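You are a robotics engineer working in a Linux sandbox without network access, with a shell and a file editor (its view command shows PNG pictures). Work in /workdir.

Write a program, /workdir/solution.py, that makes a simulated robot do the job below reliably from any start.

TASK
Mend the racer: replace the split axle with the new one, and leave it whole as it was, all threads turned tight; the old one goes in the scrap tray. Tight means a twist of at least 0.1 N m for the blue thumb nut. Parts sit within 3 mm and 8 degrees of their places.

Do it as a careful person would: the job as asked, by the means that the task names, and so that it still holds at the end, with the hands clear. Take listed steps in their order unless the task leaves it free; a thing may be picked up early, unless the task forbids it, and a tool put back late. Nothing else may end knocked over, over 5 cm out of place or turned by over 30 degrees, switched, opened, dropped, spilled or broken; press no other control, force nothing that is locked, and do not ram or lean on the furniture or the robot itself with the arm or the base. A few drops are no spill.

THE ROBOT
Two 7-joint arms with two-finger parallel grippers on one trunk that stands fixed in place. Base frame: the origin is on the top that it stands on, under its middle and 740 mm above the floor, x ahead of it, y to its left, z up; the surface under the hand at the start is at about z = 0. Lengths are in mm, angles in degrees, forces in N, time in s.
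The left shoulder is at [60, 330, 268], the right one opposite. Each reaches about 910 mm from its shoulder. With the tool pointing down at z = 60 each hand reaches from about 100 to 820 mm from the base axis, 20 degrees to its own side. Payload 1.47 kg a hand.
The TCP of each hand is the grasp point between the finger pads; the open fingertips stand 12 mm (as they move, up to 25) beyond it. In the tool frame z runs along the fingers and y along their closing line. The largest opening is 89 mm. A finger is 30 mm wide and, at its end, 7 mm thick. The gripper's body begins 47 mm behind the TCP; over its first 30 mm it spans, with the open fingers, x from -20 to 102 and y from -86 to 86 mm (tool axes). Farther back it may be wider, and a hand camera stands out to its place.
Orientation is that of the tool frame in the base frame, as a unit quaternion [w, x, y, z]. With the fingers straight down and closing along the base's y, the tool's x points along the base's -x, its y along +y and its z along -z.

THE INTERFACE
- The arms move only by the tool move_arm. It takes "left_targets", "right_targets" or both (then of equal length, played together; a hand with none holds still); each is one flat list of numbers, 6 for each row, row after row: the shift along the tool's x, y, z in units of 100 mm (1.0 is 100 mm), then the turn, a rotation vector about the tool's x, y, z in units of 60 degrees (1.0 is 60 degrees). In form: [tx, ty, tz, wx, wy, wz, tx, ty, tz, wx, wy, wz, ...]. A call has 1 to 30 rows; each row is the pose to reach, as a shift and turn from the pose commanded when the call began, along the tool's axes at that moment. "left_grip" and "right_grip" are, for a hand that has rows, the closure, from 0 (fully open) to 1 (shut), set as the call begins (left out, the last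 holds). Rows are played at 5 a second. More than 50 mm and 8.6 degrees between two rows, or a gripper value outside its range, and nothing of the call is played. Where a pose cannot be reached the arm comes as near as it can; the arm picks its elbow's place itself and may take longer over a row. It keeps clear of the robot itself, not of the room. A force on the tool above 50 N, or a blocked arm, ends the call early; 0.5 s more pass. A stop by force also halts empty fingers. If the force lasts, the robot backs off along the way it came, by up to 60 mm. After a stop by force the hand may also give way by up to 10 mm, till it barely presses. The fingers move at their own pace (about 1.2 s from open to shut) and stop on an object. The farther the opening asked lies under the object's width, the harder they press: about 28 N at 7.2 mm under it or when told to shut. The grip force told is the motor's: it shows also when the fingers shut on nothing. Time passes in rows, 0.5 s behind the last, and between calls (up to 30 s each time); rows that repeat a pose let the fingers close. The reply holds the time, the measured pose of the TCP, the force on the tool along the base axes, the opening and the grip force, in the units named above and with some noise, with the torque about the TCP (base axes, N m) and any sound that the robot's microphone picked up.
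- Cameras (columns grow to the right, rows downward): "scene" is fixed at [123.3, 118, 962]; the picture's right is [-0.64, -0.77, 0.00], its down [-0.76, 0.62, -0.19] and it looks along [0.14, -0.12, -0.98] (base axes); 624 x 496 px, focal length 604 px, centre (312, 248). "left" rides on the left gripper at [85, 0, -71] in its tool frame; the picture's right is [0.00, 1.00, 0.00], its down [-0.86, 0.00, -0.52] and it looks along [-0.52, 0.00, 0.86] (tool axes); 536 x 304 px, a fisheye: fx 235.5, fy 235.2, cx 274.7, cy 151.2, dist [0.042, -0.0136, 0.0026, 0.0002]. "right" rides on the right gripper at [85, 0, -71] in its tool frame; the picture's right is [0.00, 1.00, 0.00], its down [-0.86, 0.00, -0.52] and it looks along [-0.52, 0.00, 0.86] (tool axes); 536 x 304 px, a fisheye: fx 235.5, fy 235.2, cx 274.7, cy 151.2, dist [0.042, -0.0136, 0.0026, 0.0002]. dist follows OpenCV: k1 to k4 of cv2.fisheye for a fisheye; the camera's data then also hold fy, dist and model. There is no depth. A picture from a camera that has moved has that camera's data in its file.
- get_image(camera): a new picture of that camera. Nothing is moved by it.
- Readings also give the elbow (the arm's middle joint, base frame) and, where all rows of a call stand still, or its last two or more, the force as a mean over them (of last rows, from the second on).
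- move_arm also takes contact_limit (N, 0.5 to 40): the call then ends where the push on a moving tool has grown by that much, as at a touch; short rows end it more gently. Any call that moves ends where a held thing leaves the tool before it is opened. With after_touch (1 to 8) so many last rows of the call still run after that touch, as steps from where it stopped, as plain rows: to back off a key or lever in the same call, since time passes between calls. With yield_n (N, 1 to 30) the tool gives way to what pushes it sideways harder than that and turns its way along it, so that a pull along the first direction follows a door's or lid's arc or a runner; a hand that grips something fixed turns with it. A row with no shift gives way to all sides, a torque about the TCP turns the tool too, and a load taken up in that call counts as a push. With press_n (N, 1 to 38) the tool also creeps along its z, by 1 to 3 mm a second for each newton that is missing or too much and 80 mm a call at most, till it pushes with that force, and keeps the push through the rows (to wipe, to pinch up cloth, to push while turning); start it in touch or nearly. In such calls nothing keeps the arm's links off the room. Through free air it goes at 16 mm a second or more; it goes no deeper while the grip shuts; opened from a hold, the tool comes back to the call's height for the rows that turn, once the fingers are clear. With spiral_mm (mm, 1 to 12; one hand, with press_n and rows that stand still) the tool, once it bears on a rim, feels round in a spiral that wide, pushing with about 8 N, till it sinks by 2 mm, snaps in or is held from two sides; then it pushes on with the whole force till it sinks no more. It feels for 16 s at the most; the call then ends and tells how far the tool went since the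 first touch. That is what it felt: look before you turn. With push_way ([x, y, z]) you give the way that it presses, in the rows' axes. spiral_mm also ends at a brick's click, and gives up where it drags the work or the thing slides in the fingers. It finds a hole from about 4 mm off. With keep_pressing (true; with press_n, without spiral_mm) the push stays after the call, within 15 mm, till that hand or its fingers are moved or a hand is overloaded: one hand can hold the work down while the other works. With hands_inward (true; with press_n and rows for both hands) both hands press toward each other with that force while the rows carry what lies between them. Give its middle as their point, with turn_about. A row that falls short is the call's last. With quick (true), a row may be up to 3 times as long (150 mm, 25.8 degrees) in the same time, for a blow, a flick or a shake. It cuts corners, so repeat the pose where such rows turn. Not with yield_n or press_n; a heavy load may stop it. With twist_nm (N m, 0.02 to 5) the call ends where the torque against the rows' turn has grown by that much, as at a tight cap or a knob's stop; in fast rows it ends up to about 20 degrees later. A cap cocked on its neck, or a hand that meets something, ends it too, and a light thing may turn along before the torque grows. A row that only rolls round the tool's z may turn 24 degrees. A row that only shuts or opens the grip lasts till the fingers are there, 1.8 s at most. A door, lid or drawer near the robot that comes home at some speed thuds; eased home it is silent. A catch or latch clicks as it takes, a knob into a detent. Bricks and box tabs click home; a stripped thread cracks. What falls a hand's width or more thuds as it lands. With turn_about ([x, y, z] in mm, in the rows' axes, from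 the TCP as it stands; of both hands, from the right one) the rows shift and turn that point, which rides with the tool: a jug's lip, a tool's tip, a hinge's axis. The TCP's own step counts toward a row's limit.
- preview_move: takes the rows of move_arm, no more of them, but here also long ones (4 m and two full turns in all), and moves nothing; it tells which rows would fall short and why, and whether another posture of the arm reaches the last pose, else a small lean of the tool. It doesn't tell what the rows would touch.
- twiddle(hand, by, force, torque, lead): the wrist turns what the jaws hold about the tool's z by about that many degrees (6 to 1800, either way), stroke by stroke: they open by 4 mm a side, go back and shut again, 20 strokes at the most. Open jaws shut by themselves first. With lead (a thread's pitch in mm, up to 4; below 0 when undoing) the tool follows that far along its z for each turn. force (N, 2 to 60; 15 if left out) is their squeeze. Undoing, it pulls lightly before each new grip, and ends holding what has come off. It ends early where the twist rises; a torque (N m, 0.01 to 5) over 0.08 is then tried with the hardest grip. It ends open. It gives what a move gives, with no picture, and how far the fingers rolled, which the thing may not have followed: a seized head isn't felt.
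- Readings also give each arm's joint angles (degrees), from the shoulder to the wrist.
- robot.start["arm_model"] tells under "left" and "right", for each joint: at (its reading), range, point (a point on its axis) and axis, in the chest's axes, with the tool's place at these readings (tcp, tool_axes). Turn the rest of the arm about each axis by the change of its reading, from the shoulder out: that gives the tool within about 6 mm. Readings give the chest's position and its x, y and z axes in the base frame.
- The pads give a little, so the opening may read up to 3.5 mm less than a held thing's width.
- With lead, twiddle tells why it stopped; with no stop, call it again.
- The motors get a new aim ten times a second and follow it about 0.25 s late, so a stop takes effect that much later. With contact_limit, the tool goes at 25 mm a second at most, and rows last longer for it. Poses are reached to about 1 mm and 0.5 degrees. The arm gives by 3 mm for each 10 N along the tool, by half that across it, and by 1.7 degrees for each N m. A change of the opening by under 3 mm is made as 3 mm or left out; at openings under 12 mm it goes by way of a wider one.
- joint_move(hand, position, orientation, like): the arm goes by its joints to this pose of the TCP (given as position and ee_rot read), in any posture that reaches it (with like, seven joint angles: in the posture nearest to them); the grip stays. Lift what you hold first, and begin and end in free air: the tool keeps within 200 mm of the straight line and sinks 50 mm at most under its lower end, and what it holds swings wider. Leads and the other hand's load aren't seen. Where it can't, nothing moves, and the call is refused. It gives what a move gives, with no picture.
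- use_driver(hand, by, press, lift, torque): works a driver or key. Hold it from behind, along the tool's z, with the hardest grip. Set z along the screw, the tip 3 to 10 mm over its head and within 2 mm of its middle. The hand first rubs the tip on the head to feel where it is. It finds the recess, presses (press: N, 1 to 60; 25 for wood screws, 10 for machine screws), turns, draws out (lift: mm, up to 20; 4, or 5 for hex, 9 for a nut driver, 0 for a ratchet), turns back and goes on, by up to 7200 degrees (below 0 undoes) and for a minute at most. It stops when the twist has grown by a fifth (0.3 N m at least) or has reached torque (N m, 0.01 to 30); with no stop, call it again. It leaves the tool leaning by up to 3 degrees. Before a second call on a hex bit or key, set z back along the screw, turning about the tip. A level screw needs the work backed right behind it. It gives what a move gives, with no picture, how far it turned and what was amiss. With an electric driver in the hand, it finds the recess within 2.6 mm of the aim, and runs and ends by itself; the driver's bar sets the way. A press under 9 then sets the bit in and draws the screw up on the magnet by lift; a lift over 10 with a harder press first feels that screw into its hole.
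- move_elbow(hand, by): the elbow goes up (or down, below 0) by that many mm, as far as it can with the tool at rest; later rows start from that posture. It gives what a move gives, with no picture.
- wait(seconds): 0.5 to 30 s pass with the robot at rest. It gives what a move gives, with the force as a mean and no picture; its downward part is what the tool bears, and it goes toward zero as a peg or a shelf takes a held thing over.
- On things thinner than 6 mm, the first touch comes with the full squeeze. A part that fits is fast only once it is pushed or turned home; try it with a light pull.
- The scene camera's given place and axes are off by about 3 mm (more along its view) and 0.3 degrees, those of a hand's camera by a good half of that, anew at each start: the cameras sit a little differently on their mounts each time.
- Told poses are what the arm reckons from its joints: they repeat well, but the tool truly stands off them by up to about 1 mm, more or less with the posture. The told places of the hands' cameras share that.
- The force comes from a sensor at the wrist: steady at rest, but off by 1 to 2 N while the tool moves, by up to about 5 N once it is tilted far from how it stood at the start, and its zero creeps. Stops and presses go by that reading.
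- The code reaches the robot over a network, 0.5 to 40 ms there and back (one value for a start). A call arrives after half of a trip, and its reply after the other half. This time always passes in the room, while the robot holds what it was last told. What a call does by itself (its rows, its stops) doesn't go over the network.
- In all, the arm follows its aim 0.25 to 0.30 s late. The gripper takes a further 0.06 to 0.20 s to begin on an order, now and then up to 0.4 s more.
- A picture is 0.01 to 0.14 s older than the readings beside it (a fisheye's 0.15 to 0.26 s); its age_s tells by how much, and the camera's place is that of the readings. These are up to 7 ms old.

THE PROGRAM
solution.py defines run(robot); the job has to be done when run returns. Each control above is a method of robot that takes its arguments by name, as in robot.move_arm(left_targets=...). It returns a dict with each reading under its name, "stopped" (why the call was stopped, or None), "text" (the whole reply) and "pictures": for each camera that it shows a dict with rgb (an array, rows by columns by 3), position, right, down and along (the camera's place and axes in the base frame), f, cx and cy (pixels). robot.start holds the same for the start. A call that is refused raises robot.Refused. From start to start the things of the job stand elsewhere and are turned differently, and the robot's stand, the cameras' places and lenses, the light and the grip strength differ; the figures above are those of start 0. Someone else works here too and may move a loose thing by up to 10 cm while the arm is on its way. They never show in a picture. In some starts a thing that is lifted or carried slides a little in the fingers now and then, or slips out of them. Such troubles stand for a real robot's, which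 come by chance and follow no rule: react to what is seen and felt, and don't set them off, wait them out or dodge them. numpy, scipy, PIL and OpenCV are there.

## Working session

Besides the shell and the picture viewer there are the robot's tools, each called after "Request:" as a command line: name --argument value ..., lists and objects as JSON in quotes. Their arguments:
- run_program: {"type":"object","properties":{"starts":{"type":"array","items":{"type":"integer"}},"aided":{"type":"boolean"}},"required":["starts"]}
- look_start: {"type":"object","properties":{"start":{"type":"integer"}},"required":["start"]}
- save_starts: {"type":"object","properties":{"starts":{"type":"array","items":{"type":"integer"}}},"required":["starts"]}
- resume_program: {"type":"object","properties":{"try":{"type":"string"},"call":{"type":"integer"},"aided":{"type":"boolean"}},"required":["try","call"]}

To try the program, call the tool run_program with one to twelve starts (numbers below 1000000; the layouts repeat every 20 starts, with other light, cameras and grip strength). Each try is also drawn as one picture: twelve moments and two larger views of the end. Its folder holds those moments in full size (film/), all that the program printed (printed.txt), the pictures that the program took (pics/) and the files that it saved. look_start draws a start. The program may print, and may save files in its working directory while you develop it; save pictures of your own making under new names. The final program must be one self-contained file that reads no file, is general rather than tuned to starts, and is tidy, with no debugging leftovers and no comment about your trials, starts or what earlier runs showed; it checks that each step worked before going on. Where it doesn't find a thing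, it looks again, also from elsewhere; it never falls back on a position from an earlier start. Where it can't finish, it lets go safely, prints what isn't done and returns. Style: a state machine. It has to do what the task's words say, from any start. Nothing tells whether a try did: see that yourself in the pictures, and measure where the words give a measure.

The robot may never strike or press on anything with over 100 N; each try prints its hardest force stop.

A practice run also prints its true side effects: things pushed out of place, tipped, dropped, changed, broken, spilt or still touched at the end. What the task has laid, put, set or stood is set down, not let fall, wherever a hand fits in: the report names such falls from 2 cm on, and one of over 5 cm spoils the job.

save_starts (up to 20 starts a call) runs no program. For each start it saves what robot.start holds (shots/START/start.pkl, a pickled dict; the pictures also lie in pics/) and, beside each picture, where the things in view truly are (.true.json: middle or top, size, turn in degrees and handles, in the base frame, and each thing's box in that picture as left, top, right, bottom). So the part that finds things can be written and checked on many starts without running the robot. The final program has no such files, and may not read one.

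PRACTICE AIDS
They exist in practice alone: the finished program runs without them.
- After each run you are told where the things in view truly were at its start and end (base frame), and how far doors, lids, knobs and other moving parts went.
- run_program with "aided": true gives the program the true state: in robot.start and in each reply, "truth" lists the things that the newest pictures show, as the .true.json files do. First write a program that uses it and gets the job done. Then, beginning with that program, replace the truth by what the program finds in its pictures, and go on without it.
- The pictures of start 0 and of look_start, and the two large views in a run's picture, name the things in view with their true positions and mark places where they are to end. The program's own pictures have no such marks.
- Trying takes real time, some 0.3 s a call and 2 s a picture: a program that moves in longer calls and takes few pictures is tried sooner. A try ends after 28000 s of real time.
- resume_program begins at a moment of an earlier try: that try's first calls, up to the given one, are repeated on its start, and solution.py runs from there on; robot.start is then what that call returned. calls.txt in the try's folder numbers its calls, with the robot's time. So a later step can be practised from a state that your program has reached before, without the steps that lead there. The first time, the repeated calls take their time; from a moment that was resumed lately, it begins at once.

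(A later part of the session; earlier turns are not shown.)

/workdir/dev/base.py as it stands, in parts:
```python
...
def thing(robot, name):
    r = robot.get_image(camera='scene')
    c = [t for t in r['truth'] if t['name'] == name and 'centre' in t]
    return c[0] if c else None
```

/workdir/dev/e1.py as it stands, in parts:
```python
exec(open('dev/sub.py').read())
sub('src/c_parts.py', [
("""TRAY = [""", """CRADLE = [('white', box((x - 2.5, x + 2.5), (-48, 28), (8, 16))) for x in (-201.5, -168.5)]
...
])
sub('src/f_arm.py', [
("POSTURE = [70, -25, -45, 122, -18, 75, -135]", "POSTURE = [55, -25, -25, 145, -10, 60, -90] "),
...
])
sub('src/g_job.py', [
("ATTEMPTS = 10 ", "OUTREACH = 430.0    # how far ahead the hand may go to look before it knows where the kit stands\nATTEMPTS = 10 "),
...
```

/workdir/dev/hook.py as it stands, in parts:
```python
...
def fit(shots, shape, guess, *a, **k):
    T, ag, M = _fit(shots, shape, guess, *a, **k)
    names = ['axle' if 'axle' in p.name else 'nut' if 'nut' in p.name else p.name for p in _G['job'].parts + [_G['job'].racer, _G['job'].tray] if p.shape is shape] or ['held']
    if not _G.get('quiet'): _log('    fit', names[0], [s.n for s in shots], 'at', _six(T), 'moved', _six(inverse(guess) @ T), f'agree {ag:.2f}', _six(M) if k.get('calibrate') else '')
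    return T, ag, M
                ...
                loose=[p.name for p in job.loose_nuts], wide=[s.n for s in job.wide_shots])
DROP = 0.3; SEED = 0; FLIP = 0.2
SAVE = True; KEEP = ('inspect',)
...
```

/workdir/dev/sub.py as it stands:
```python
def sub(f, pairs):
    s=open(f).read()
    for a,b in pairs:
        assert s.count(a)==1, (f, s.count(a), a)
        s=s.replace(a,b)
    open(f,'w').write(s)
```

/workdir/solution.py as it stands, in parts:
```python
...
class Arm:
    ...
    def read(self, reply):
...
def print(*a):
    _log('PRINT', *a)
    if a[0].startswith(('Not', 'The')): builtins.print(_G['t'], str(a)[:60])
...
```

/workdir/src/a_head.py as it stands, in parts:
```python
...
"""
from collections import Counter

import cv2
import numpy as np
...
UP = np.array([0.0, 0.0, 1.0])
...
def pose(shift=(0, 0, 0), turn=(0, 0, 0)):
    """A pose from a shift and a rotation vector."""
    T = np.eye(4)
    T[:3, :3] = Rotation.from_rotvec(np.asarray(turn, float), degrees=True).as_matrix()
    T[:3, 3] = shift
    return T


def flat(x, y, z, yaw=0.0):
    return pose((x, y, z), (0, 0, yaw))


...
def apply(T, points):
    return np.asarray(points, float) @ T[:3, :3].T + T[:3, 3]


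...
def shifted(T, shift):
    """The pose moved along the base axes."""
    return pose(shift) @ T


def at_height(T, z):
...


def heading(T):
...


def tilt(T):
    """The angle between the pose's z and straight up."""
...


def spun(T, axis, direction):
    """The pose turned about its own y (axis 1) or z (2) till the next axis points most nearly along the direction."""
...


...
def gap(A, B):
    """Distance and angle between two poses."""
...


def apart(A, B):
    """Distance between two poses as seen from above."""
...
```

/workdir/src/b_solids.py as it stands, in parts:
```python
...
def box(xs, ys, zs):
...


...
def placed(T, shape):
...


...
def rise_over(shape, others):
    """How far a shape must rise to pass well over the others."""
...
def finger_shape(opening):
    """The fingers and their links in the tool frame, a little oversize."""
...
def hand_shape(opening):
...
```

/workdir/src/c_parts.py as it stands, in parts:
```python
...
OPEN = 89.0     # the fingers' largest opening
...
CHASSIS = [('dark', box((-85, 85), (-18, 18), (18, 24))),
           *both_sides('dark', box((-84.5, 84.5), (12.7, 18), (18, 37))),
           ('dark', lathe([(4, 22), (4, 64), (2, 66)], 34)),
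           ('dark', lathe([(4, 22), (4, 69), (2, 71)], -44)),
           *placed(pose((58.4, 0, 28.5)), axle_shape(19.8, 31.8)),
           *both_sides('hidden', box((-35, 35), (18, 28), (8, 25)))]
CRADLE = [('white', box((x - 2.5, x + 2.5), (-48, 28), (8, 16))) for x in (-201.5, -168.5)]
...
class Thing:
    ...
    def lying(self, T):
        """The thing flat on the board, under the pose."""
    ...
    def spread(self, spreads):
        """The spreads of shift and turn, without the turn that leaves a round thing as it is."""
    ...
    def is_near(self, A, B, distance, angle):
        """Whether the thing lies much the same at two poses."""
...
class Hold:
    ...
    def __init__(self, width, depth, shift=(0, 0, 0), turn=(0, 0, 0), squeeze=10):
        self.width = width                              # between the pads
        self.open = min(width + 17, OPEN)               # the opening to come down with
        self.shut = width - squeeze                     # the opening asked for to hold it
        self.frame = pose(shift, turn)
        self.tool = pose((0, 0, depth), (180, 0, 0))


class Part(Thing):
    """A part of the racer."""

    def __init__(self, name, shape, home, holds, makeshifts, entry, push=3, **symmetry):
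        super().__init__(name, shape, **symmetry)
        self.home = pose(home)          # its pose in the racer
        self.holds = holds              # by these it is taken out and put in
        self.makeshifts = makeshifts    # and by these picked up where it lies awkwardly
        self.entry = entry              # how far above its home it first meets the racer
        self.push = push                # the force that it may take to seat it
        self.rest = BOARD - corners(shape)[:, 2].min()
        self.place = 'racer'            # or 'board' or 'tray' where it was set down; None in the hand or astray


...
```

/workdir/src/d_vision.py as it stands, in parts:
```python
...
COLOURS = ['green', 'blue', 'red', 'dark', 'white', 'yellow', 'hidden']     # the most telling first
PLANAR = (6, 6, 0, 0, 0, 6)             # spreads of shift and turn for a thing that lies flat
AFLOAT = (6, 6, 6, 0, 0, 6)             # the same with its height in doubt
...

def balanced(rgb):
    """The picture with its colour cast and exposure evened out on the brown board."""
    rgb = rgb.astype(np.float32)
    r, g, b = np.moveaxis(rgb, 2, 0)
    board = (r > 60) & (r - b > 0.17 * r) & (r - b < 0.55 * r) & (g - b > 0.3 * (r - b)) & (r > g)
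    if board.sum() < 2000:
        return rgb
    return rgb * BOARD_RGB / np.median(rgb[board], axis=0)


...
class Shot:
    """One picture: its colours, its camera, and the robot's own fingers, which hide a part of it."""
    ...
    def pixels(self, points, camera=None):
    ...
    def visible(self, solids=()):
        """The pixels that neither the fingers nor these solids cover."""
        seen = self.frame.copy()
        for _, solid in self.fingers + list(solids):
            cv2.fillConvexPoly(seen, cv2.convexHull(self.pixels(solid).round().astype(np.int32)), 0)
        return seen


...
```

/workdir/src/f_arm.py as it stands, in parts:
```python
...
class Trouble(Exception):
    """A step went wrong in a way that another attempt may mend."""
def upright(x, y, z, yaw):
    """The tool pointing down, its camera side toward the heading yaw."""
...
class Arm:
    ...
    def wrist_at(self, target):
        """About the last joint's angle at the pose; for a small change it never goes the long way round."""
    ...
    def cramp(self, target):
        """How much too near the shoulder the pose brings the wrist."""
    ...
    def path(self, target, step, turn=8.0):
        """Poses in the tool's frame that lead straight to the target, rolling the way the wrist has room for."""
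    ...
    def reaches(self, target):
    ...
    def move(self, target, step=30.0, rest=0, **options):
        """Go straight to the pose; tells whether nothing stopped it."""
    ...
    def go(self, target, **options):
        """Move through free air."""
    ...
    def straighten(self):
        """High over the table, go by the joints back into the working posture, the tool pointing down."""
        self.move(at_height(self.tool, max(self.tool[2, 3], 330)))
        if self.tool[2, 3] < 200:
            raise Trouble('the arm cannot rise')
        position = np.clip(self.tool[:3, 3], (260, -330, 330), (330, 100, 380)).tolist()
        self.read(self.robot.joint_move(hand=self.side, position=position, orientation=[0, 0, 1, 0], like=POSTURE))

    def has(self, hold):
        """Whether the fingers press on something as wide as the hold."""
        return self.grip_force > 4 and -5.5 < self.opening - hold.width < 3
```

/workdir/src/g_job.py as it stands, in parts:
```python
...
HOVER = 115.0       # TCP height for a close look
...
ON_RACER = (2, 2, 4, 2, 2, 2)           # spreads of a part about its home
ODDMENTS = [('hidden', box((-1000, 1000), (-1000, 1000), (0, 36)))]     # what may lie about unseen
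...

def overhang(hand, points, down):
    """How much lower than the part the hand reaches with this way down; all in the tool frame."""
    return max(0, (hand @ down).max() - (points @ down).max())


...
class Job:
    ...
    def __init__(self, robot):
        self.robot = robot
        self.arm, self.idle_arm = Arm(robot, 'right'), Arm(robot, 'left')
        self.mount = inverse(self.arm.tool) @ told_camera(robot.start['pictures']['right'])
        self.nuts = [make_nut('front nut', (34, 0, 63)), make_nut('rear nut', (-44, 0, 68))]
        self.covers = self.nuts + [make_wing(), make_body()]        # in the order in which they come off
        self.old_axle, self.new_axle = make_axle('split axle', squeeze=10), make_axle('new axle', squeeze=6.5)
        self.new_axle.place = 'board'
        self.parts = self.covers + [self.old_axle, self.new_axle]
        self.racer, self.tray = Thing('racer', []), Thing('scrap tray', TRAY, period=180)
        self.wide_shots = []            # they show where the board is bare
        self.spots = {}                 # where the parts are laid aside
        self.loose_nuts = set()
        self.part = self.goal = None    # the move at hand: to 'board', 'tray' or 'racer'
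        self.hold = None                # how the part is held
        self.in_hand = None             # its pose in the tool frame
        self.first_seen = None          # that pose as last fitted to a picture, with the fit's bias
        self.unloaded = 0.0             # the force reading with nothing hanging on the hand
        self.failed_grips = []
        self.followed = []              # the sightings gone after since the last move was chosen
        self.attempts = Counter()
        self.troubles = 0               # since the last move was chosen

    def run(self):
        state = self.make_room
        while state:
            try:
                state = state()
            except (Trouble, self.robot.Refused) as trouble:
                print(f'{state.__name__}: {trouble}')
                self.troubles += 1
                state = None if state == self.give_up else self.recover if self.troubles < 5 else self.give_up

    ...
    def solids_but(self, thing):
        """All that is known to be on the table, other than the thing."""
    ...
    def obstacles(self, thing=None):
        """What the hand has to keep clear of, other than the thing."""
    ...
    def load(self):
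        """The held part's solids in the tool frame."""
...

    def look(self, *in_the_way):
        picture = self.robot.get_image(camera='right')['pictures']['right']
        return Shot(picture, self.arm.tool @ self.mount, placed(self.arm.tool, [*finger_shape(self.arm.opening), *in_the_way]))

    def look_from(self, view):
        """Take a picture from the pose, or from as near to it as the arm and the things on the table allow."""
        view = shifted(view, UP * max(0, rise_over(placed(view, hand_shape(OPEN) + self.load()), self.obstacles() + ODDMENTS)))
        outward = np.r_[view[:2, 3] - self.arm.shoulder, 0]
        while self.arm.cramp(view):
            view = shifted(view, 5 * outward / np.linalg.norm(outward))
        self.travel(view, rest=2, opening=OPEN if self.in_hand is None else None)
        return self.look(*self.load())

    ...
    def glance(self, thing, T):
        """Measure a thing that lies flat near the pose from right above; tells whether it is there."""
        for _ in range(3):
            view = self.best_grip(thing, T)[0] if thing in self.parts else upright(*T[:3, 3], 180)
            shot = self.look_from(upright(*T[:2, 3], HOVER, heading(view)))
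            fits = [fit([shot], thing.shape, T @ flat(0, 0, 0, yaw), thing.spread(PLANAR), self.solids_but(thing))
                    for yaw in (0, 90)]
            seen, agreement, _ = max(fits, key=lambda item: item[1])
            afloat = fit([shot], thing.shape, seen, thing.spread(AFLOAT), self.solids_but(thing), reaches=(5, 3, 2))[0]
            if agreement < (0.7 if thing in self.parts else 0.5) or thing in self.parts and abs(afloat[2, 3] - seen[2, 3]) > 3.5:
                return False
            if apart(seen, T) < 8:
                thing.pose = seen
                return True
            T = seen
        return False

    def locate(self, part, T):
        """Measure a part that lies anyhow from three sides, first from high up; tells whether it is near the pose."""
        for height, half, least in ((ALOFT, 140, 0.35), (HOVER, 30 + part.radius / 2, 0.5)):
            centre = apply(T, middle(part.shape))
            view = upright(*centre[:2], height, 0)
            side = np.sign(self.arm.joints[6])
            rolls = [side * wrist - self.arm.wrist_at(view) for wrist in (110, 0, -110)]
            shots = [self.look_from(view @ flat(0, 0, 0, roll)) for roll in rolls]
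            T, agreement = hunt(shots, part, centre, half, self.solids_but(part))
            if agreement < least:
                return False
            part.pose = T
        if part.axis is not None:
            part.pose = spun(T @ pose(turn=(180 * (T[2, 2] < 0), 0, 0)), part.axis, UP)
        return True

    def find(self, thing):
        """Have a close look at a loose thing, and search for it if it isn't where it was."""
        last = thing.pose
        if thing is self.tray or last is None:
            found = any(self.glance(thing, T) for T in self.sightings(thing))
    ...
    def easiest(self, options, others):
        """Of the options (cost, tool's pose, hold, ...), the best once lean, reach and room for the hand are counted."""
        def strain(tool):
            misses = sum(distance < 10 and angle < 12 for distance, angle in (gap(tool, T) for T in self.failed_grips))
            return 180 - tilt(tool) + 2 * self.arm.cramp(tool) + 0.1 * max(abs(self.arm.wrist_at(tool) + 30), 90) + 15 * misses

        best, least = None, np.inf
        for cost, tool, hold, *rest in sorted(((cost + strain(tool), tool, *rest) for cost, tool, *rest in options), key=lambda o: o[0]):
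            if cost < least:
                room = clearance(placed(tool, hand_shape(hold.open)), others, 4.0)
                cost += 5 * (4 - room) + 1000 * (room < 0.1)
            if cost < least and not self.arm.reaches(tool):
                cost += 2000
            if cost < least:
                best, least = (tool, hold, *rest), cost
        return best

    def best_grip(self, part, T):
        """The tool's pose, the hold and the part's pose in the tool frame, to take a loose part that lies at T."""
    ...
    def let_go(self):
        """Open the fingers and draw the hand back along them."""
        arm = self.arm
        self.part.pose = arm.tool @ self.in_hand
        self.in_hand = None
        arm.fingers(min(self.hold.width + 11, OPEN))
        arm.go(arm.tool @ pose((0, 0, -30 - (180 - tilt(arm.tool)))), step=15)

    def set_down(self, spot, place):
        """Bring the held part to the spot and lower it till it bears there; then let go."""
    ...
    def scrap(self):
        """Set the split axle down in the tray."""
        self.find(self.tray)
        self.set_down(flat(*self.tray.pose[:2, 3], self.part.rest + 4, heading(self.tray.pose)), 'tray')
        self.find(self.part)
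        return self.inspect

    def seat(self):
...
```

```bash
cd /workdir; python dev/lg.py 018_start4 388 612 split,tray m | cut -c1-200 | grep -v "^preview" | head -70
```

```text
#232 SHOT 25 split(233,59,26)y127t126 tray(295,156,23)y-90t0
HUNT split axle [23,24,25] [232.5,58.9,24.5] h126 t30 agree 0.92 true [([233,59,26],127,126)]
#234 SHOT 26 split(233,59,26)y127t126 tray(295,156,23)y-90t0
#236 SHOT 27 split(233,59,26)y127t126 tray(295,156,23)y-90t0
#238 SHOT 28 split(233,59,26)y127t126 tray(295,156,23)y-90t0
HUNT split axle [26,27,28] [232.9,59,25.6] h-53 t28 agree 0.92 true [([233,59,26],127,126)]
STATE inspect split axle tray 401.2 # 238
#240 SHOT 29 split(233,59,26)y127t126 tray(295,156,23)y-90t0
#242 SHOT 30 split(233,59,26)y127t126 tray(295,156,23)y-90t0
fit racer [29,30] at [230.1,-80.3,0,0,0,89.5] moved [0.1,-0.2,0,0,0,0] agree 0.95
STATE choose split axle tray 408.6 # 242
STATE grasp split axle tray 408.6 # 242
#245 SHOT 31 split(233,59,26)y127t126 tray(295,156,23)y-90t0
#247 SHOT 32 split(233,59,26)y127t126 tray(295,156,23)y-90t0
#249 SHOT 33 split(233,59,26)y127t126 tray(295,156,23)y-90t0
HUNT split axle [31,32,33] [232.8,59.2,24.7] h126 t23 agree 0.95 true [([233,59,26],127,126)]
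#251 SHOT 34 split(233,59,26)y127t126 tray(295,156,23)y-90t0
#253 SHOT 35 split(233,59,26)y127t126 tray(295,156,23)y-90t0
#255 SHOT 36 split(233,59,26)y127t126 tray(295,156,23)y-90t0
HUNT split axle [34,35,36] [232.7,58.9,25.6] h127 t44 agree 0.93 true [([233,59,26],127,126)]
EASY [199,34,61] lean 52 z[0.64,0.47,-0.61] w35.6 room 3.6 wrist -146
PRINT grasp: the fingers missed the split axle
STATE recover split axle tray 446 # 263
#270 SHOT 37 split(233,59,26)y127t126 tray(295,156,23)y-90t0
#272 SHOT 38 split(233,59,26)y127t126 tray(295,156,23)y-90t0
#274 SHOT 39 split(233,59,26)y127t126 tray(295,156,23)y-90t0
HUNT split axle [37,38,39] [232.5,59.3,24.9] h126 t27 agree 0.95 true [([233,59,26],127,126)]
#276 SHOT 40 split(233,59,26)y127t126 tray(295,156,23)y-90t0
#278 SHOT 41 split(233,59,26)y127t126 tray(295,156,23)y-90t0
#280 SHOT 42 split(233,59,26)y127t126 tray(295,156,23)y-90t0
HUNT split axle [40,41,42] [232.6,59.5,25.6] h-54 t23 agree 0.91 true [([233,59,26],127,126)]
STATE inspect split axle tray 475.1 # 280
#282 SHOT 43 split(233,59,26)y127t126 tray(295,156,23)y-90t0
#284 SHOT 44 split(233,59,26)y127t126 tray(295,156,23)y-90t0
fit racer [43,44] at [229.9,-80.3,0,0,0,89.4] moved [0.1,0.2,0,0,0,0] agree 0.95
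STATE choose split axle tray 482.5 # 284
STATE grasp split axle tray 482.5 # 284
#287 SHOT 45 split(233,59,26)y127t126 tray(295,156,23)y-90t0
#289 SHOT 46 split(233,59,26)y127t126 tray(295,156,23)y-90t0
#291 SHOT 47 split(233,59,26)y127t126 tray(295,156,23)y-90t0
HUNT split axle [45,46,47] [232.9,59.4,25.2] h-54 t19 agree 0.95 true [([233,59,26],127,126)]
#293 SHOT 48 split(233,59,26)y127t126 tray(295,156,23)y-90t0
#295 SHOT 49 split(233,59,26)y127t126 tray(295,156,23)y-90t0
#297 SHOT 50 split(233,59,26)y127t126 tray(295,156,23)y-90t0
HUNT split axle [48,49,50] [232.6,59.2,25.5] h126 t41 agree 0.92 true [([233,59,26],127,126)]
EASY [198,34,61] lean 53 z[0.64,0.47,-0.61] w35.6 room 3.9 wrist -146
PRINT grasp: the fingers missed the split axle
STATE recover split axle tray 519.3 # 305
#312 SHOT 51 split(233,59,26)y127t126 tray(295,156,23)y-90t0
#314 SHOT 52 split(233,59,26)y127t126 tray(295,156,23)y-90t0
#316 SHOT 53 split(233,59,26)y127t126 tray(295,156,23)y-90t0
HUNT split axle [51,52,53] [232.6,59.5,24.8] h126 t43 agree 0.95 true [([233,59,26],127,126)]
#318 SHOT 54 split(233,59,26)y127t126 tray(295,156,23)y-90t0
#320 SHOT 55 split(233,59,26)y127t126 tray(295,156,23)y-90t0
#322 SHOT 56 split(233,59,26)y127t126 tray(295,156,23)y-90t0
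HUNT split axle [54,55,56] [232.4,59.5,25.6] h126 t122 agree 0.92 true [([233,59,26],127,126)]
STATE inspect split axle tray 548 # 322
#324 SHOT 57 split(233,59,26)y127t126 tray(295,156,23)y-90t0
#326 SHOT 58 split(233,59,26)y127t126 tray(295,156,23)y-90t0
fit racer [57,58] at [229.9,-80.3,0,0,0,89.5] moved [0,0,0,0,0,0] agree 0.94
STATE choose split axle tray 555.2 # 326
STATE grasp split axle tray 555.2 # 326
#329 SHOT 59 split(233,59,26)y127t126 tray(295,156,23)y-90t0
#331 SHOT 60 split(233,59,26)y127t126 tray(295,156,23)y-90t0
#333 SHOT 61 split(233,59,26)y127t126 tray(295,156,23)y-90t0
HUNT split axle [59,60,61] [232.8,59.7,25] h-54 t24 agree 0.95 true [([233,59,26],127,126)]
#335 SHOT 62 split(233,59,26)y127t126 tray(295,156,23)y-90t0
#337 SHOT 63 split(233,59,26)y127t126 tray(295,156,23)y-90t0
#339 SHOT 64 split(233,59,26)y127t126 tray(295,156,23)y-90t0
HUNT split axle [62,63,64] [232.4,59.4,25.4] h-54 t26 agree 0.92 true [([233,59,26],127,126)]
```

```bash
cd /workdir; python dev/lg.py 018_start16 765 800 nut m | cut -c1-220 | grep -v "^preview" | head -20; echo; python dev/lg.py 018_start16 855 870 nut m| cut -c1-220 | grep -v "^preview" | head -20; echo;  python dev/lg.py 018_start42 1040 1056 body | cut -c1-220 | grep -v "^preview" | head -20; echo; python dev/lg.py 018_start49 805 822 nut | cut -c1-220 | grep -v "^preview" | tail -12;  python dev/lg.py 018_start49 975 990 nut m | cut -c1-220 | grep -v "^preview" | tail -8
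```

```text
#463 SHOT 67 nut(374,-60,15)y-48t0 nut(230,-174,68)y144t0
HUNT front nut [65,66,67] [374.1,-60.3,15.5] h-179 t170 agree 0.94 true [([374,-60,15],-48,0)]
EASY [376,-57,38] lean 10 z[-0.1,-0.14,-0.98] w25.3 room 7.4 wrist -133
STATE lift front nut racer 781 # 471
#472 SHOT 68 nut(374,-60,15)y-49t2 nut(230,-174,68)y144t0
fit held [68] at [374.2,-59.7,15.6,-10.6,-5,-125.8] moved [-0.3,0,-0.5,0,0.8,0] agree 1.00
fit held [68] at [374.2,-59.7,15.6,-10.6,-5,-125.8] moved [-0.3,0,-0.4,0,0.8,0] agree 1.00
STATE seat front nut racer 782.7 # 473
#474 783.9 5 [5.8,-9.6,-61.2,0,0,0]  -> [376.2,-56.9,90.3] F[0.1,-0.1,0.5] Mz 0.01 o15.5 ['stopped in row 4 : the held thing left the tool
PRINT seat: the arm was stopped on its way
STATE recover front nut racer 783.9 # 474
#481 SHOT 69 nut(375,-61,15)y-48t0 nut(230,-174,68)y144t0
#483 SHOT 70 nut(375,-61,15)y-48t0 nut(230,-174,68)y144t0

STATE lift front nut racer 863 # 525
#526 SHOT 83 nut(375,-62,15)y-49t2 nut(230,-174,68)y144t0
fit held [83] at [375.2,-61.6,15.1,-10.3,-4.3,-133.3] moved [-0.1,0,-0.4,0,0.7,0] agree 1.00
fit held [83] at [375.2,-61.6,15.1,-10.3,-4.3,-133.3] moved [-0.1,0,-0.4,0,0.7,0] agree 1.00
STATE seat front nut racer 864.9 # 527
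#529 868.1 11 [133.3,-67.3,22.3,-7.2,-6.8,-27.1]  -> [297.7,-77.7,105.6] F[0.2,0.2,0.3] Mz 0.02 o15.5 ['stopped in row 7 : the held thing left the tool
PRINT seat: the arm was stopped on its way
STATE recover front nut racer 868.1 # 529

#586 1041.4 6 [0,0,-6,0,0,0]  -> [327.7,-177.3,38.1] F[-0.33,0.3,-1.22] Mz -0.01 o54.1 w-32
STATE seat body racer 1041.4 # 586
#587 1044 10 [1.2,-0.4,-291.9,0,0,0]  -> [327.2,-176.4,329.9] F[-0.4,0.7,-1] Mz -0.01 o54.1 w-32
#588 1046.7 joint 0  {'hand': 'right','position': [327.2,-176.4,330],'orientation': [0,0,1,0],'like': [55,-25,-25,145,-10,60,-90]} -> [326.7,-176.2,329.9] F[-0.6,0.2,-1] Mz 0 o54.1 w-133
#589 1050.7 17 [97.5,-10.1,224.3,0.3,-0.1,89.8]  -> [229.8,-186.8,105.2] F[-0.1,0.3,-0.8] Mz -0.01 o54.1 w-48
#590 1051.8 3 [1.6,-0.2,2.9,-0.2,0.3,0.4]  -> [229.5,-185,102.5] F[-0.08,0.21,-1.14] Mz 0 o54.1 w-47
#591 SHOT 105 body(230,-166,89)y-90t1
fit held [105] at [229.5,-185.5,80,0.9,-1.3,89.4] moved [-0.2,0,-4.6,0,-0.2,0] agree 0.96
fit held [105] at [229.5,-185.5,80,0.9,-1.3,89.4] moved [-0.2,0,-4.6,0,-0.1,0] agree 0.96
#592 1054.4 21 [0,0,20.8,0.1,-0.2,-0.2] {c3} -> [229.5,-185.1,92.9] F[-0.4,0.5,-0.4] Mz 0 o43.9 ['stopped in row 11 : the held thing left the tool
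PRINT seat: the body left the fingers
STATE recover body racer 1054.4 # 592
#593 1055.9 wait 0  {'seconds': 1} -> [229.5,-185,93] F[-0.33,0.46,-0.31] Mz -0.01 o43.9 w-47

#495 814.2 1 [-2,-2.1,9.5,-1.7,1.3,-3.5]  -> [311.5,-245.9,105.6] F[0,0.2,-0.1] Mz 0 o42.4 w-88
#496 815.6 4 [-1.3,-1.4,38.4,-0.2,-0.3,0.1]  -> [310.9,-247,67.2] F[0.23,0.5,-0.17] Mz 0 o42.4 w-88
#497 817.5 7 [0.2,0.3,32.1,0.4,0,0.1] {c5} -> [312.7,-246.2,35.1] F[0,0.4,0.1] Mz 0 o42.4 w-89
#498 818.6 3 [0.9,-0.5,-0.1,-0.1,0,-0.2]  -> [311.8,-245.3,34.9] F[0.02,0.35,0.02] Mz 0 o42.4 w-89
#499 820 1 [0,0,0,0,0,0] {g0.83} -> [311.9,-245.3,35] F[0.04,0.34,0.22] Mz 0 o25.2 w-89
STATE lift rear nut racer 820 # 499
#500 SHOT 87 nut(247,23,15)y-12t0 nut(312,-245,15)y-41t0
fit held [87] at [312.3,-244.7,14.2,0.9,-1.8,57.2] moved [0,0,0,0,0,0] agree 0.00
fit held [87] at [312.3,-244.7,14.2,0.9,-1.8,57.2] moved [0,0,0,0,0,0] agree 0.00
PRINT lift: the rear nut is not in the fingers as it should be
STATE recover rear nut racer 820 # 500
#501 821.5 wait 0  {'seconds': 1} -> [311.9,-245.3,35] F[0.1,0.37,0.4] Mz 0 o25.2 w-89
EASY [247,24,36] lean 0 z[0,0,-1] w25.3 room 6 wrist -26
#584 SHOT 96 nut(247,23,15)y-12t0 nut(281,-174,68)y-112t0
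fit nut [96] at [247.5,23.9,15,0,0,90.2] moved [-0.4,-0.3,0,0,0,0] agree 1.00
fit nut [96] at [247.5,23.9,15,0,0,-179.8] moved [-0.3,0.4,0,0,0,0] agree 1.00
fit nut [96] at [247.5,24,15.1,0,0,90.2] moved [0,0,0.1,0,0,0] agree 0.98
EASY [248,24,36] lean 0 z[0,0,-1] w25.3 room 6.3 wrist -29
PRINT grasp: the fingers missed the front nut
STATE recover front nut racer 986.6 # 590
```

```bash
cd /workdir; python dev/lg.py 018_start4 432 447 split,tray | cut -c1-200 | tail -9;  python dev/lg.py 018_start4 577 628 split,tray | cut -c1-220 | tail -42
```

```text
EASY [199,34,61] lean 52 z[0.64,0.47,-0.61] w35.6 room 3.6 wrist -146
#258 436.6 1 [0,0,0,0,0,0] {g0.41} -> [233.4,59.2,114.6] F[0.13,-0.06,-0.01] Mz 0 o52.8 w-104
#259 437.4 1 [0,0,-7.6,0,0,0]  -> [233.4,59.4,123.2] F[0.3,0,0.1] Mz 0 o52.8 w-105
#260 440.5 9 [48.9,-48.2,1,-20.4,-49.6,-41.4]  -> [177.4,18.8,121.8] F[0.2,0,-0.1] Mz 0.01 o52.8 w-39
#261 441.9 4 [32.5,-0.7,25.8,-0.1,0,-0.1]  -> [179.1,18.6,80.1] F[0.42,0.28,-0.35] Mz 0.01 o52.8 w-26
#262 443.9 7 [0.2,0.6,31.3,-0.1,-0.2,-0.1] {c5} -> [198.3,33.9,60.8] F[0.3,0,-0.2] Mz 0.01 o52.8 w-24
#263 446 1 [0,0,0,0,0,0] {g0.71} -> [198.6,33.9,60.6] F[0.13,-0.13,-0.08] Mz 0.01 o29.6 w-24
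PRINT grasp: the fingers missed the split axle
STATE recover split axle tray 446 # 263
#338 578.8 16 [0.1,0.2,0,0,0.1,-110.1] {g0} -> [233.3,59.6,114.5] F[0.1,-0.07,-0.33] Mz 0 o88.8 w-103
#339 SHOT 64 split(233,59,26)y127t126 tray(295,156,23)y-90t0
HUNT split axle [62,63,64] [232.4,59.4,25.4] h-54 t26 agree 0.92 true [([233,59,26],127,126)]
preview 2 every row is in reach
preview 3 every row is in reach
EASY [198,34,61] lean 52 z[0.64,0.47,-0.61] w35.6 room 3.4 wrist -145
#342 582.4 1 [0,0,0,0,0,0] {g0.41} -> [233.4,59.6,114.5] F[0.13,0,-0.3] Mz 0 o52.8 w-103
#343 583.2 1 [0,0,-7.9,0,0,0]  -> [232.8,59.9,122.9] F[0.2,0.2,-0.1] Mz 0.01 o52.8 w-104
#344 586.4 9 [47.9,-48.8,0.2,-20.5,-49.3,-42.2]  -> [178.2,19.5,122.6] F[-0.1,-0.1,-0.4] Mz -0.02 o52.8 w-40
#345 587.8 4 [33.8,0.4,25.8,0.1,-0.3,0.2]  -> [177.2,19.8,80.5] F[0.25,0.2,-0.43] Mz 0 o52.8 w-27
#346 589.8 7 [0.2,-0.3,32.4,-0.3,-0.1,-0.1] {c5} -> [198.3,34.4,60.3] F[0,0,-0.2] Mz 0 o52.8 w-24
#347 592.1 1 [0,0,0,0,0,0] {g0.71} -> [198.3,34.4,60] F[0.03,-0.18,-0.24] Mz 0 o30.4 w-24
STATE lift split axle tray 592.1 # 347
#348 593.9 6 [-4.8,0,-3.7,0,0,0]  -> [198.4,34.6,66.6] F[0.09,-0.18,-0.73] Mz 0.03 o30.4 w-25
STATE scrap split axle tray 593.9 # 348
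#349 595.5 5 [-58.4,0.1,-45.1,0,0,0]  -> [197.7,34.6,140.7] F[-0.1,0,-0.9] Mz -0.02 o30.4 w-43
#350 598.7 13 [-91.2,40.1,118.7,16.5,50.5,33.5]  -> [295.2,153.8,140.4] F[0,-0.14,-0.45] Mz 0 o30.4 w-109
#351 SHOT 65 split(294,154,86)y42t111 tray(295,156,23)y-90t0
preview 1 every row is in reach
EASY [287,156,95] lean 25 z[0.42,0,-0.91] w35.6 room 10 wrist -108
#353 600.6 4 [8.5,1.8,0,0.3,-24.7,0.4]  -> [287.5,156.6,141.1] F[0.2,-0.1,-0.5] Mz 0.01 o30.4 w-80
#354 601.6 2 [9.5,-1,18.8,0.3,-0.2,0.3]  -> [285.9,155.9,119.3] F[0,0,-0.6] Mz -0.01 o30.4 w-77
#355 603.2 5 [6.6,-0.3,16,0,0.2,-0.1] {c4} -> [286.9,155.5,102.3] F[0.2,0,-0.5] Mz 0 o30.4 w-75
#356 607.8 20 [8.3,0.3,17.4,-0.4,0,0.1] {c3} -> [286.7,155,83.1] F[0,-0.1,-0.4] Mz 0.01 o30 w-73
PRINT scrap: the split axle did not come to rest where it should
STATE recover split axle tray 607.8 # 356
#357 609.4 wait 0  {'seconds': 1} -> [286.7,155.1,83.1] F[0.04,-0.12,-0.6] Mz 0.01 o29.6 w-73
#358 610.5 1 [0,0,0,0,0,0] {g0.44} -> [286.7,155.1,83.1] F[0.05,-0.08,-0.39] Mz 0 o50 w-73
#359 611.7 3 [0,0,-30,0,0,0]  -> [274.3,155.1,110.1] F[0,0,-0.2] Mz 0 o50 w-75
#360 613.9 8 [-91.9,0.6,-199.8,0,0,0]  -> [273.1,155.3,329.9] F[0,-0.2,-0.4] Mz 0.01 o50 w-95
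#361 615.2 joint 0  {'hand': 'right','position': [273.1,100,330],'orientation': [0,0,1,0],'like': [55,-25,-25,145,-10,60,-90]} -> [272.7,99.7,330.1] F[-0.5,-0.2,-0.1] Mz -0.01 o50 w-116
#362 617.2 7 [-35.3,55.4,120.1,-0.1,0.1,7.1] {g0} -> [308.1,155.8,209.3] F[0.28,0.29,-0.5] Mz 0 o88.8 w-106
#363 SHOT 66 split(307,155,30)y90t126 tray(306,156,23)y-90t0
#364 621.1 16 [0,-0.8,-0.7,-0.4,-0.1,109.8] {g0} -> [308.2,154.9,210.6] F[0.07,-0.1,-0.17] Mz 0.01 o88.8 w1
#365 SHOT 67 split(307,155,30)y90t126 tray(306,156,23)y-90t0
#366 624.9 16 [0,-0.2,0.6,-0.1,-0.1,110.1] {g0} -> [308.2,154.9,210.2] F[0.06,-0.18,-0.13] Mz 0 o88.8 w109
#367 SHOT 68 split(307,155,30)y90t126 tray(306,156,23)y-90t0
HUNT split axle [66,67,68] [306.6,154.9,29.1] h90 t54 agree 0.96 true [([307,155,30],90,126)]
```

```bash
cd /workdir; python - <<'EOF'
import sys; sys.path.insert(0,'dev')
from sub import sub
sub('src/a_head.py', [("from collections import Counter\n", "from collections import Counter\nfrom copy import copy\n")])
sub('src/c_parts.py', [
('''        self.tool = pose((0, 0, depth), (180, 0, 0))
''','''        self.tool = pose((0, 0, depth), (180, 0, 0))

    def narrowed(self):
        """The same hold for tight places."""
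        hold = copy(self)
        hold.open = self.width + 8
        return hold
'''),
('''        self.makeshifts = makeshifts    # and by these picked up where it lies awkwardly
''','''        self.makeshifts = makeshifts + [hold.narrowed() for hold in holds + makeshifts]     # where it lies awkwardly
'''),
])
sub('src/f_arm.py', [
("return self.grip_force > 4 and -5.5 < self.opening - hold.width < 3", "return self.grip_force > 4 and hold.shut + 1 < self.opening < hold.width + 3"),
('''        self.move(at_height(self.tool, max(self.tool[2, 3], 330)))
        if self.tool[2, 3] < 200:
            raise Trouble('the arm cannot rise')
''','''        for dx, dy in ((0, 0), (40, 0), (0, -40), (0, 40), (-40, 0)):
            if self.tool[2, 3] < 250:
                self.move(shifted(self.tool, (dx, dy, 40)))
            self.move(at_height(self.tool, max(self.tool[2, 3], 330)))
            if self.tool[2, 3] > 250:
                break
        else:
            raise Trouble('the arm cannot rise')
'''),
])
sub('src/g_job.py', [
("if cost < least and not self.arm.reaches(tool):", "if cost < least and not (self.arm.reaches(tool) and self.arm.reaches(shifted(drawn_back(tool), 30 * UP))):"),
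("arm.go(arm.tool @ pose((0, 0, -30 - (180 - tilt(arm.tool)))), step=15)", "arm.go(drawn_back(arm.tool), step=15)"),
('''def overhang(''','''def drawn_back(tool):
    """The tool's pose drawn back along the fingers; the more it leans, the more room it leaves a part to tip over."""
    return tool @ pose((0, 0, -30 - (180 - tilt(tool))))


def overhang('''),
('''            part.pose = spun(T @ pose(turn=(180 * (T[2, 2] < 0), 0, 0)), part.axis, UP)
        return True
''','''            part.pose = spun(T @ pose(turn=(180 * (T[2, 2] < 0), 0, 0)), part.axis, UP)
        if part.is_near(part.pose, part.lying(part.pose), 3, 20):
            T, as_flat, _ = fit(shots, part.shape, part.lying(part.pose), part.spread(PLANAR), self.solids_but(part))
            if as_flat > agreement - 0.05:
                part.pose = T
        return True
'''),
])
EOF
grep -h "g0.23}" runs/018_start*/log.txt | head -0; grep -h "right_grip': 0.23" runs/018_start*/log.txt | grep -o " o[0-9.]*" | sort | uniq -c | tr '\n' ' '; python dev/fake.py | cut -c1-150; time python dev/mc.py
```

```text
      1  o68.8       1  o68.9       3  o69.2       1  o71.5       1  o71.9       5  o72.0       5  o72.4       1  o72.5       1  o72.7       2  o72.8 wing t180: hold 56.2 lean 8 z34 room 7.1 | lay lean 82 z67 askew 90 nose-up -1.00 yaw 30 0.1s
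wing t180: hold 56.2 lean 8 z34 room 7.1 | lay lean 82 z67 askew 90 nose-up -1.00 yaw 30 0.1s
wing t180: hold 23.6 lean 15 z40 room 4.3 | lay lean 66 z38 askew 99 nose-up -0.99 yaw 60 0.2s
wing t168: hold 56.2 lean 10 z35 room 2.2 | lay lean 82 z67 askew 76 nose-up -0.97 yaw 60 0.1s
wing t90: hold 68.6 lean 22 z50 room 5.7 | lay lean 16 z48 askew 51 nose-up 0.00 yaw 90 0.1s
wing t90: hold 23.6 lean 52 z71 room 7.5 | lay lean 16 z51 askew 21 nose-up 0.36 yaw 90 0.1s
wing t0: hold 68.6 lean 0 z29 room 7.5 | lay lean 0 z29 askew 0 nose-up 0.00 yaw 90 0.1s
body t0: hold 16.6 lean 0 z53 room 1.3 | lay lean 0 z53 askew 0 nose-up -0.00 yaw 90 0.1s
body t0: hold 53.8 lean 0 z32 room 7.4 | lay lean 0 z32 askew 0 nose-up -0.00 yaw 90 0.0s
body t90: hold 18 lean 0 z63 room 7.5 | lay lean 26 z61 askew 64 nose-up 0.00 yaw 90 0.0s
   hits [(3, 'other', 'dark', [295.0, -130.0, 28.0]), (3, 'other', 'dark', [280.0, -96.0, 51.0]), (4, 'other', 'dark', [280.0, -130.0, 21.0]), (4, 'ot
body t150: hold 53.8 lean 37 z50 room 0.0 | lay lean 82 z88 askew 76 nose-up 0.97 yaw 90 0.3s
rear nut t90: hold 25.3 lean 22 z40 room 7.5 | lay lean 25 z41 askew 43 nose-up 0.00 yaw 150 0.2s
rear nut t0: hold 25.3 lean 0 z36 room 7.5 | lay lean 0 z36 askew 0 nose-up 0.00 yaw -90 0.2s
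rear nut t0: hold 25.3 lean 0 z36 room 5.6 | lay lean 0 z36 askew 0 nose-up 0.00 yaw 180 0.3s
new axle t90: hold 35.6 lean 22 z91 room 7.5 | lay lean 68 z33 askew 0 nose-up 0.00 yaw 150 0.1s
new axle t0: hold 75.4 lean 0 z36 room 5.6 | lay lean 0 z36 askew 0 nose-up 0.00 yaw 90 0.1s
new axle t0: hold 75.4 lean 15 z35 room 5.6 | lay lean 0 z36 askew 0 nose-up -0.00 yaw -90 0.1s
wing (0, 0, 0) no grip 0 [] askew [0, 0, 0, 0, 0, 0, 0, 0, 0, 0]
wing (180, 0, 0) no grip 0 [] askew [61, 61, 61, 61, 61, 61, 68, 83, 90, 90]
wing (90, 0, 0) no grip 0 [] askew [0, 0, 0, 0, 0, 0, 0, 50, 50, 50]
body (0, 0, 0) no grip 0 [] askew [0, 0, 0, 0, 0, 0, 0, 0, 0, 0]
body (180, 0, 0) no grip 1 [8] askew [53, 61, 61, 61, 76, 76, 76, 76, 83, 83]
body (90, 0, 0) no grip 0 [] askew [50, 50, 50, 50, 50, 50, 50, 50, 50, 50]
rear nut (0, 0, 0) no grip 0 [] askew [0, 0, 0, 0, 0, 0, 0, 0, 0, 0]
rear nut (90, 0, 0) no grip 2 [4, 9] askew [0, 0, 0, 0, 1, 8, 16, 35, 43, 50]
split axle (0, 0, 0) no grip 0 [] askew [0, 0, 0, 0, 0, 0, 0, 0, 0, 0]
real	0m29.358s
user	0m29.435s
sys	0m0.096s
```

```bash
cd /workdir; cat build.sh; awk 'length > 120 {print FILENAME":"FNR": "$0}' src/*.py; python -m pyflakes --version 2>/dev/null; ./build.sh; python - <<'EOF'
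import re, ast
s = open('/workdir/solution.py').read()
names = [n.name for n in ast.walk(ast.parse(s)) if isinstance(n, (ast.FunctionDef, ast.ClassDef))] + re.findall(r'^([A-Z_]+) =', s, re.M)
print([n for n in set(names) if len(re.findall(r'\b' + n + r'\b', s)) < 2])
EOF
```

```text
#!/bin/bash
# build.sh [dev]
cd /workdir
cat src/[a-z]_*.py > solution.py
if [ "$1" = dev ]; then
  echo; echo "STATES = $(python - <<'P'
import re
s=open('/workdir/src/g_job.py').read(); s=s[s.index('# ---- states'):]
print(re.findall(r'\n    def (\w+)\(self\):', s))
P
)" >> solution.py; cat dev/hook.py >> solution.py
fi
python -m py_compile solution.py && wc -l solution.py
src/c_parts.py:35: BACKDROP = [('hidden', box((-340, 340), (-900, -near), (0, top)))       # the room of the leaflet, which leans behind the board
src/d_vision.py:123:     return [mark for mark, i, o in zip(marks, inner, outer) if i == mark[0] and colours[o] not in (colours[i], 'hidden')]
src/e_search.py:19:             cv2.fillConvexPoly(image, cv2.convexHull(((solid[:, :2] - self.low) / self.step).round().astype(np.int32)), value)
src/e_search.py:84:     """For each colour and pixel of a shot, how much it speaks for or against a thing of that colour besides the others."""
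src/e_search.py:90:             cv2.fillConvexPoly(labels, cv2.convexHull(shot.pixels(solid).round().astype(np.int32)), COLOURS.index(colour))
src/e_search.py:131:     shifts = grid[random.choice(len(grid), count, p=odds / odds.sum())] - turns.apply(random.choice(places[colours == main], count))
src/g_job.py:14: PECKS = [(0, 0)] + [(r * np.cos(a), r * np.sin(a)) for r, n in ((1.4, 6), (2.8, 10)) for a in np.arange(n) * 2 * np.pi / n]
src/g_job.py:90:         rest = [part for part in self.parts if part not in (thing, held) and (thing, part.place) != (self.racer, 'racer')]
src/g_job.py:91:         solids = [solid for other in rest for solid in other.solids()] + ([] if thing is self.tray else self.tray.solids())
src/g_job.py:92:         return solids if thing is self.racer or self.racer.pose is None else solids + placed(self.racer.pose, CHASSIS + CRADLE)
src/g_job.py:150:         return Shot(picture, self.arm.tool @ self.mount, placed(self.arm.tool, [*finger_shape(self.arm.opening), *in_the_way]))
src/g_job.py:154:         view = shifted(view, UP * max(0, rise_over(placed(view, hand_shape(OPEN) + self.load()), self.obstacles() + ODDMENTS)))
src/g_job.py:192:             if agreement < (0.7 if thing in self.parts else 0.5) or thing in self.parts and abs(afloat[2, 3] - seen[2, 3]) > 3.5:
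src/g_job.py:237:         """The held part's pose in the tool frame as a new picture shows it, and how many pixels that is off the guess."""
src/g_job.py:258:         """Of the options (cost, tool's pose, hold, ...), the best once lean, reach and room for the hand are counted."""
src/g_job.py:261:             return 180 - tilt(tool) + 2 * self.arm.cramp(tool) + 0.1 * max(abs(self.arm.wrist_at(tool) + 30), 90) + 15 * misses
src/g_job.py:264:         for cost, tool, hold, *rest in sorted(((cost + strain(tool), tool, *rest) for cost, tool, *rest in options), key=lambda o: o[0]):
src/g_job.py:460:                 part.pose, agreement, _ = fit(shots, part.shape, part.pose, part.spread(ON_RACER), self.solids_but(part), reaches=(8, 5, 3, 2))
src/g_job.py:616:         print('The racer has its new axle and is whole again, its nuts are tight, and the split axle is in the scrap tray.')
src/g_job.py:620:         undone = [f'the {part.name} is not on the racer' for part in [self.new_axle] + self.covers if part.place != 'racer']
1400 solution.py
[]
```

```bash
cd /workdir; python - <<'EOF'
import sys; sys.path.insert(0,'dev')
from sub import sub
sub('src/c_parts.py', [
("""BACKDROP = [('hidden', box((-340, 340), (-900, -near), (0, top)))       # the room of the leaflet, which leans behind the board
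""", """BACKDROP = [('hidden', box((-340, 340), (-900, -near), (0, top)))       # the room that the leaning leaflet may take
""")])
sub('src/d_vision.py', [
("""    return [mark for mark, i, o in zip(marks, inner, outer) if i == mark[0] and colours[o] not in (colours[i], 'hidden')]
""", """    telling = (colours[outer] != colours[inner]) & (colours[outer] != 'hidden')
    return [mark for mark, solid, tells in zip(marks, inner, telling) if tells and solid == mark[0]]
"""),
("""def balanced(rgb):""", """def paint(image, pixels, value):
    \"\"\"Fill the convex hull of the pixels.\"\"\"
    cv2.fillConvexPoly(image, cv2.convexHull(pixels.round().astype(np.int32)), value)


def balanced(rgb):"""),
("            cv2.fillConvexPoly(seen, cv2.convexHull(self.pixels(solid).round().astype(np.int32)), 0)", "            paint(seen, self.pixels(solid), 0)"),
])
sub('src/e_search.py', [
("            cv2.fillConvexPoly(image, cv2.convexHull(((solid[:, :2] - self.low) / self.step).round().astype(np.int32)), value)", "            paint(image, (solid[:, :2] - self.low) / self.step, value)"),
('"""For each colour and pixel of a shot, how much it speaks for or against a thing of that colour besides the others."""', '"""How much each pixel of a shot speaks for or against a thing of each colour, besides the known others."""'),
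("            cv2.fillConvexPoly(labels, cv2.convexHull(shot.pixels(solid).round().astype(np.int32)), COLOURS.index(colour))", "            paint(labels, shot.pixels(solid), COLOURS.index(colour))"),
("    shifts = grid[random.choice(len(grid), count, p=odds / odds.sum())] - turns.apply(random.choice(places[colours == main], count))",
 "    patches = grid[random.choice(len(grid), count, p=odds / odds.sum())]\n    shifts = patches - turns.apply(random.choice(places[colours == main], count))"),
])
sub('src/g_job.py', [
("PECKS = [(0, 0)] + [(r * np.cos(a), r * np.sin(a)) for r, n in ((1.4, 6), (2.8, 10)) for a in np.arange(n) * 2 * np.pi / n]",
 "PECKS = [(0, 0)] + [(radius * np.cos(angle), radius * np.sin(angle))    # where to feel for a part's place\n                    for radius, count in ((1.4, 6), (2.8, 10)) for angle in np.arange(count) * 2 * np.pi / count]"),
("""        rest = [part for part in self.parts if part not in (thing, held) and (thing, part.place) != (self.racer, 'racer')]
        solids = [solid for other in rest for solid in other.solids()] + ([] if thing is self.tray else self.tray.solids())
        return solids if thing is self.racer or self.racer.pose is None else solids + placed(self.racer.pose, CHASSIS + CRADLE)
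""", """        parts = [part for part in self.parts if thing is not self.racer or part.place != 'racer']
        solids = [solid for other in parts + [self.tray] if other not in (thing, held) for solid in other.solids()]
        if thing is not self.racer and self.racer.pose is not None:
            solids += placed(self.racer.pose, CHASSIS + CRADLE)
        return solids
"""),
("""    def look(self, *in_the_way):
        picture = self.robot.get_image(camera='right')['pictures']['right']
        return Shot(picture, self.arm.tool @ self.mount, placed(self.arm.tool, [*finger_shape(self.arm.opening), *in_the_way]))
""", """    def look(self, in_the_way=()):
        arm, picture = self.arm, self.robot.get_image(camera='right')['pictures']['right']
        return Shot(picture, arm.tool @ self.mount, placed(arm.tool, [*finger_shape(arm.opening), *in_the_way]))
"""),
("        return self.look(*self.load())", "        return self.look(self.load())"),
("""        view = shifted(view, UP * max(0, rise_over(placed(view, hand_shape(OPEN) + self.load()), self.obstacles() + ODDMENTS)))
""", """        hand = placed(view, hand_shape(OPEN) + self.load())
        view = shifted(view, UP * max(0, rise_over(hand, self.obstacles() + ODDMENTS)))
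"""),
("""        for _ in range(3):
            view = self.best_grip(thing, T)[0] if thing in self.parts else upright(*T[:3, 3], 180)
            shot = self.look_from(upright(*T[:2, 3], HOVER, heading(view)))
            fits = [fit([shot], thing.shape, T @ flat(0, 0, 0, yaw), thing.spread(PLANAR), self.solids_but(thing))
                    for yaw in (0, 90)]
            seen, agreement, _ = max(fits, key=lambda item: item[1])
            afloat = fit([shot], thing.shape, seen, thing.spread(AFLOAT), self.solids_but(thing), reaches=(5, 3, 2))[0]
            if agreement < (0.7 if thing in self.parts else 0.5) or thing in self.parts and abs(afloat[2, 3] - seen[2, 3]) > 3.5:
                return False
""", """        is_part, others = thing in self.parts, self.solids_but(thing)
        for _ in range(3):
            view = self.best_grip(thing, T)[0] if is_part else upright(*T[:3, 3], 180)
            shots = [self.look_from(upright(*T[:2, 3], HOVER, heading(view)))]
            fits = [fit(shots, thing.shape, T @ flat(0, 0, 0, yaw), thing.spread(PLANAR), others) for yaw in (0, 90)]
            seen, agreement, _ = max(fits, key=lambda item: item[1])
            afloat = fit(shots, thing.shape, seen, thing.spread(AFLOAT), others, reaches=(5, 3, 2))[0]
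            if agreement < (0.7 if is_part else 0.5) or is_part and abs(afloat[2, 3] - seen[2, 3]) > 3.5:
                return False
"""),
('"""The held part\'s pose in the tool frame as a new picture shows it, and how many pixels that is off the guess."""', '"""The held part\'s pose in the tool frame as a new picture shows it, and its distance in pixels from the guess."""'.replace("as a new picture shows it, and its distance in pixels from the guess", "in a new picture, and how many pixels that is off the guess")),
('''        """Of the options (cost, tool's pose, hold, ...), the best once lean, reach and room for the hand are counted."""
        def strain(tool):
            misses = sum(distance < 10 and angle < 12 for distance, angle in (gap(tool, T) for T in self.failed_grips))
            return 180 - tilt(tool) + 2 * self.arm.cramp(tool) + 0.1 * max(abs(self.arm.wrist_at(tool) + 30), 90) + 15 * misses

        best, least = None, np.inf
        for cost, tool, hold, *rest in sorted(((cost + strain(tool), tool, *rest) for cost, tool, *rest in options), key=lambda o: o[0]):
''', '''        """The best of the options (cost, tool's pose, hold, ...) once lean, reach and the hand's room are counted."""
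        arm = self.arm

        def strain(tool):
            misses = sum(distance < 10 and angle < 12 for distance, angle in (gap(tool, T) for T in self.failed_grips))
            return 180 - tilt(tool) + 2 * arm.cramp(tool) + 0.1 * max(abs(arm.wrist_at(tool) + 30), 90) + 15 * misses

        options = [(cost + strain(tool), tool, *rest) for cost, tool, *rest in options]
        best, least = None, np.inf
        for cost, tool, hold, *rest in sorted(options, key=lambda option: option[0]):
'''),
("not (self.arm.reaches(tool) and self.arm.reaches(shifted(drawn_back(tool), 30 * UP)))", "not (arm.reaches(tool) and arm.reaches(shifted(drawn_back(tool), 30 * UP)))"),
("""                part.pose, agreement, _ = fit(shots, part.shape, part.pose, part.spread(ON_RACER), self.solids_but(part), reaches=(8, 5, 3, 2))
""", """                part.pose, agreement, _ = fit(shots, part.shape, part.pose, part.spread(ON_RACER),
                                              self.solids_but(part), reaches=(8, 5, 3, 2))
"""),
("print('The racer has its new axle and is whole again, its nuts are tight, and the split axle is in the scrap tray.')", "print('The racer is whole again with its new axle and tight nuts; the split axle is in the scrap tray.')"),
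("""        undone = [f'the {part.name} is not on the racer' for part in [self.new_axle] + self.covers if part.place != 'racer']
""", """        missing = [part for part in [self.new_axle] + self.covers if part.place != 'racer']
        undone = [f'the {part.name} is not on the racer' for part in missing]
"""),
('''        """Set the split axle down in the tray."""
        self.find(self.tray)
        self.set_down(flat(*self.tray.pose[:2, 3], self.part.rest + 4, heading(self.tray.pose)), 'tray')
        self.find(self.part)
        return self.inspect
''', '''        """Set the split axle down in the tray, and see that it lies in there."""
        part, tray = self.part, self.tray
        self.find(tray)
        self.set_down(flat(*tray.pose[:2, 3], part.rest + 4, heading(tray.pose)), 'tray')
        self.find(part)
        self.find(tray)
        if apart(part.pose, tray.pose) > 30:
            part.place = None
        return self.inspect
'''),
("""        self.failed_grips = []
""", """        self.failed_grips = []          # the tool's poses tried in vain since a part was last lifted
"""),
("""        self.attempts = Counter()
""", """        self.attempts = Counter()       # at each move
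"""),
("            except (Trouble, self.robot.Refused) as trouble:", "            except (Trouble, self.robot.Refused, np.linalg.LinAlgError) as trouble:"),
])
s=open('dev/hook.py').read().replace("FLIP = 0.2","FLIP = 0.0").replace("SEED = 0","SEED = 1"); open('dev/hook.py','w').write(s)
s=open('dev/sm.sh').read().replace("The racer has","The racer is"); open('dev/sm.sh','w').write(s)
EOF
awk 'length > 120 {print FILENAME":"FNR": "$0}' src/*.py; python dev/fake.py | tail -3;  ./build.sh dev
```

```text
new axle t90: hold 35.6 lean 22 z91 room 7.5 | lay lean 68 z33 askew 0 nose-up 0.00 yaw 150 0.1s
new axle t0: hold 75.4 lean 0 z36 room 5.6 | lay lean 0 z36 askew 0 nose-up 0.00 yaw 90 0.1s
new axle t0: hold 75.4 lean 15 z35 room 5.6 | lay lean 0 z36 askew 0 nose-up -0.00 yaw -90 0.1s

1519 solution.py
```

```bash
cd /workdir; sed -i 's/if apart(part.pose, tray.pose) > 30:/if apart(part.pose, tray.pose) > 50:/' src/g_job.py; ./build.sh dev
```

```text
1519 solution.py
```

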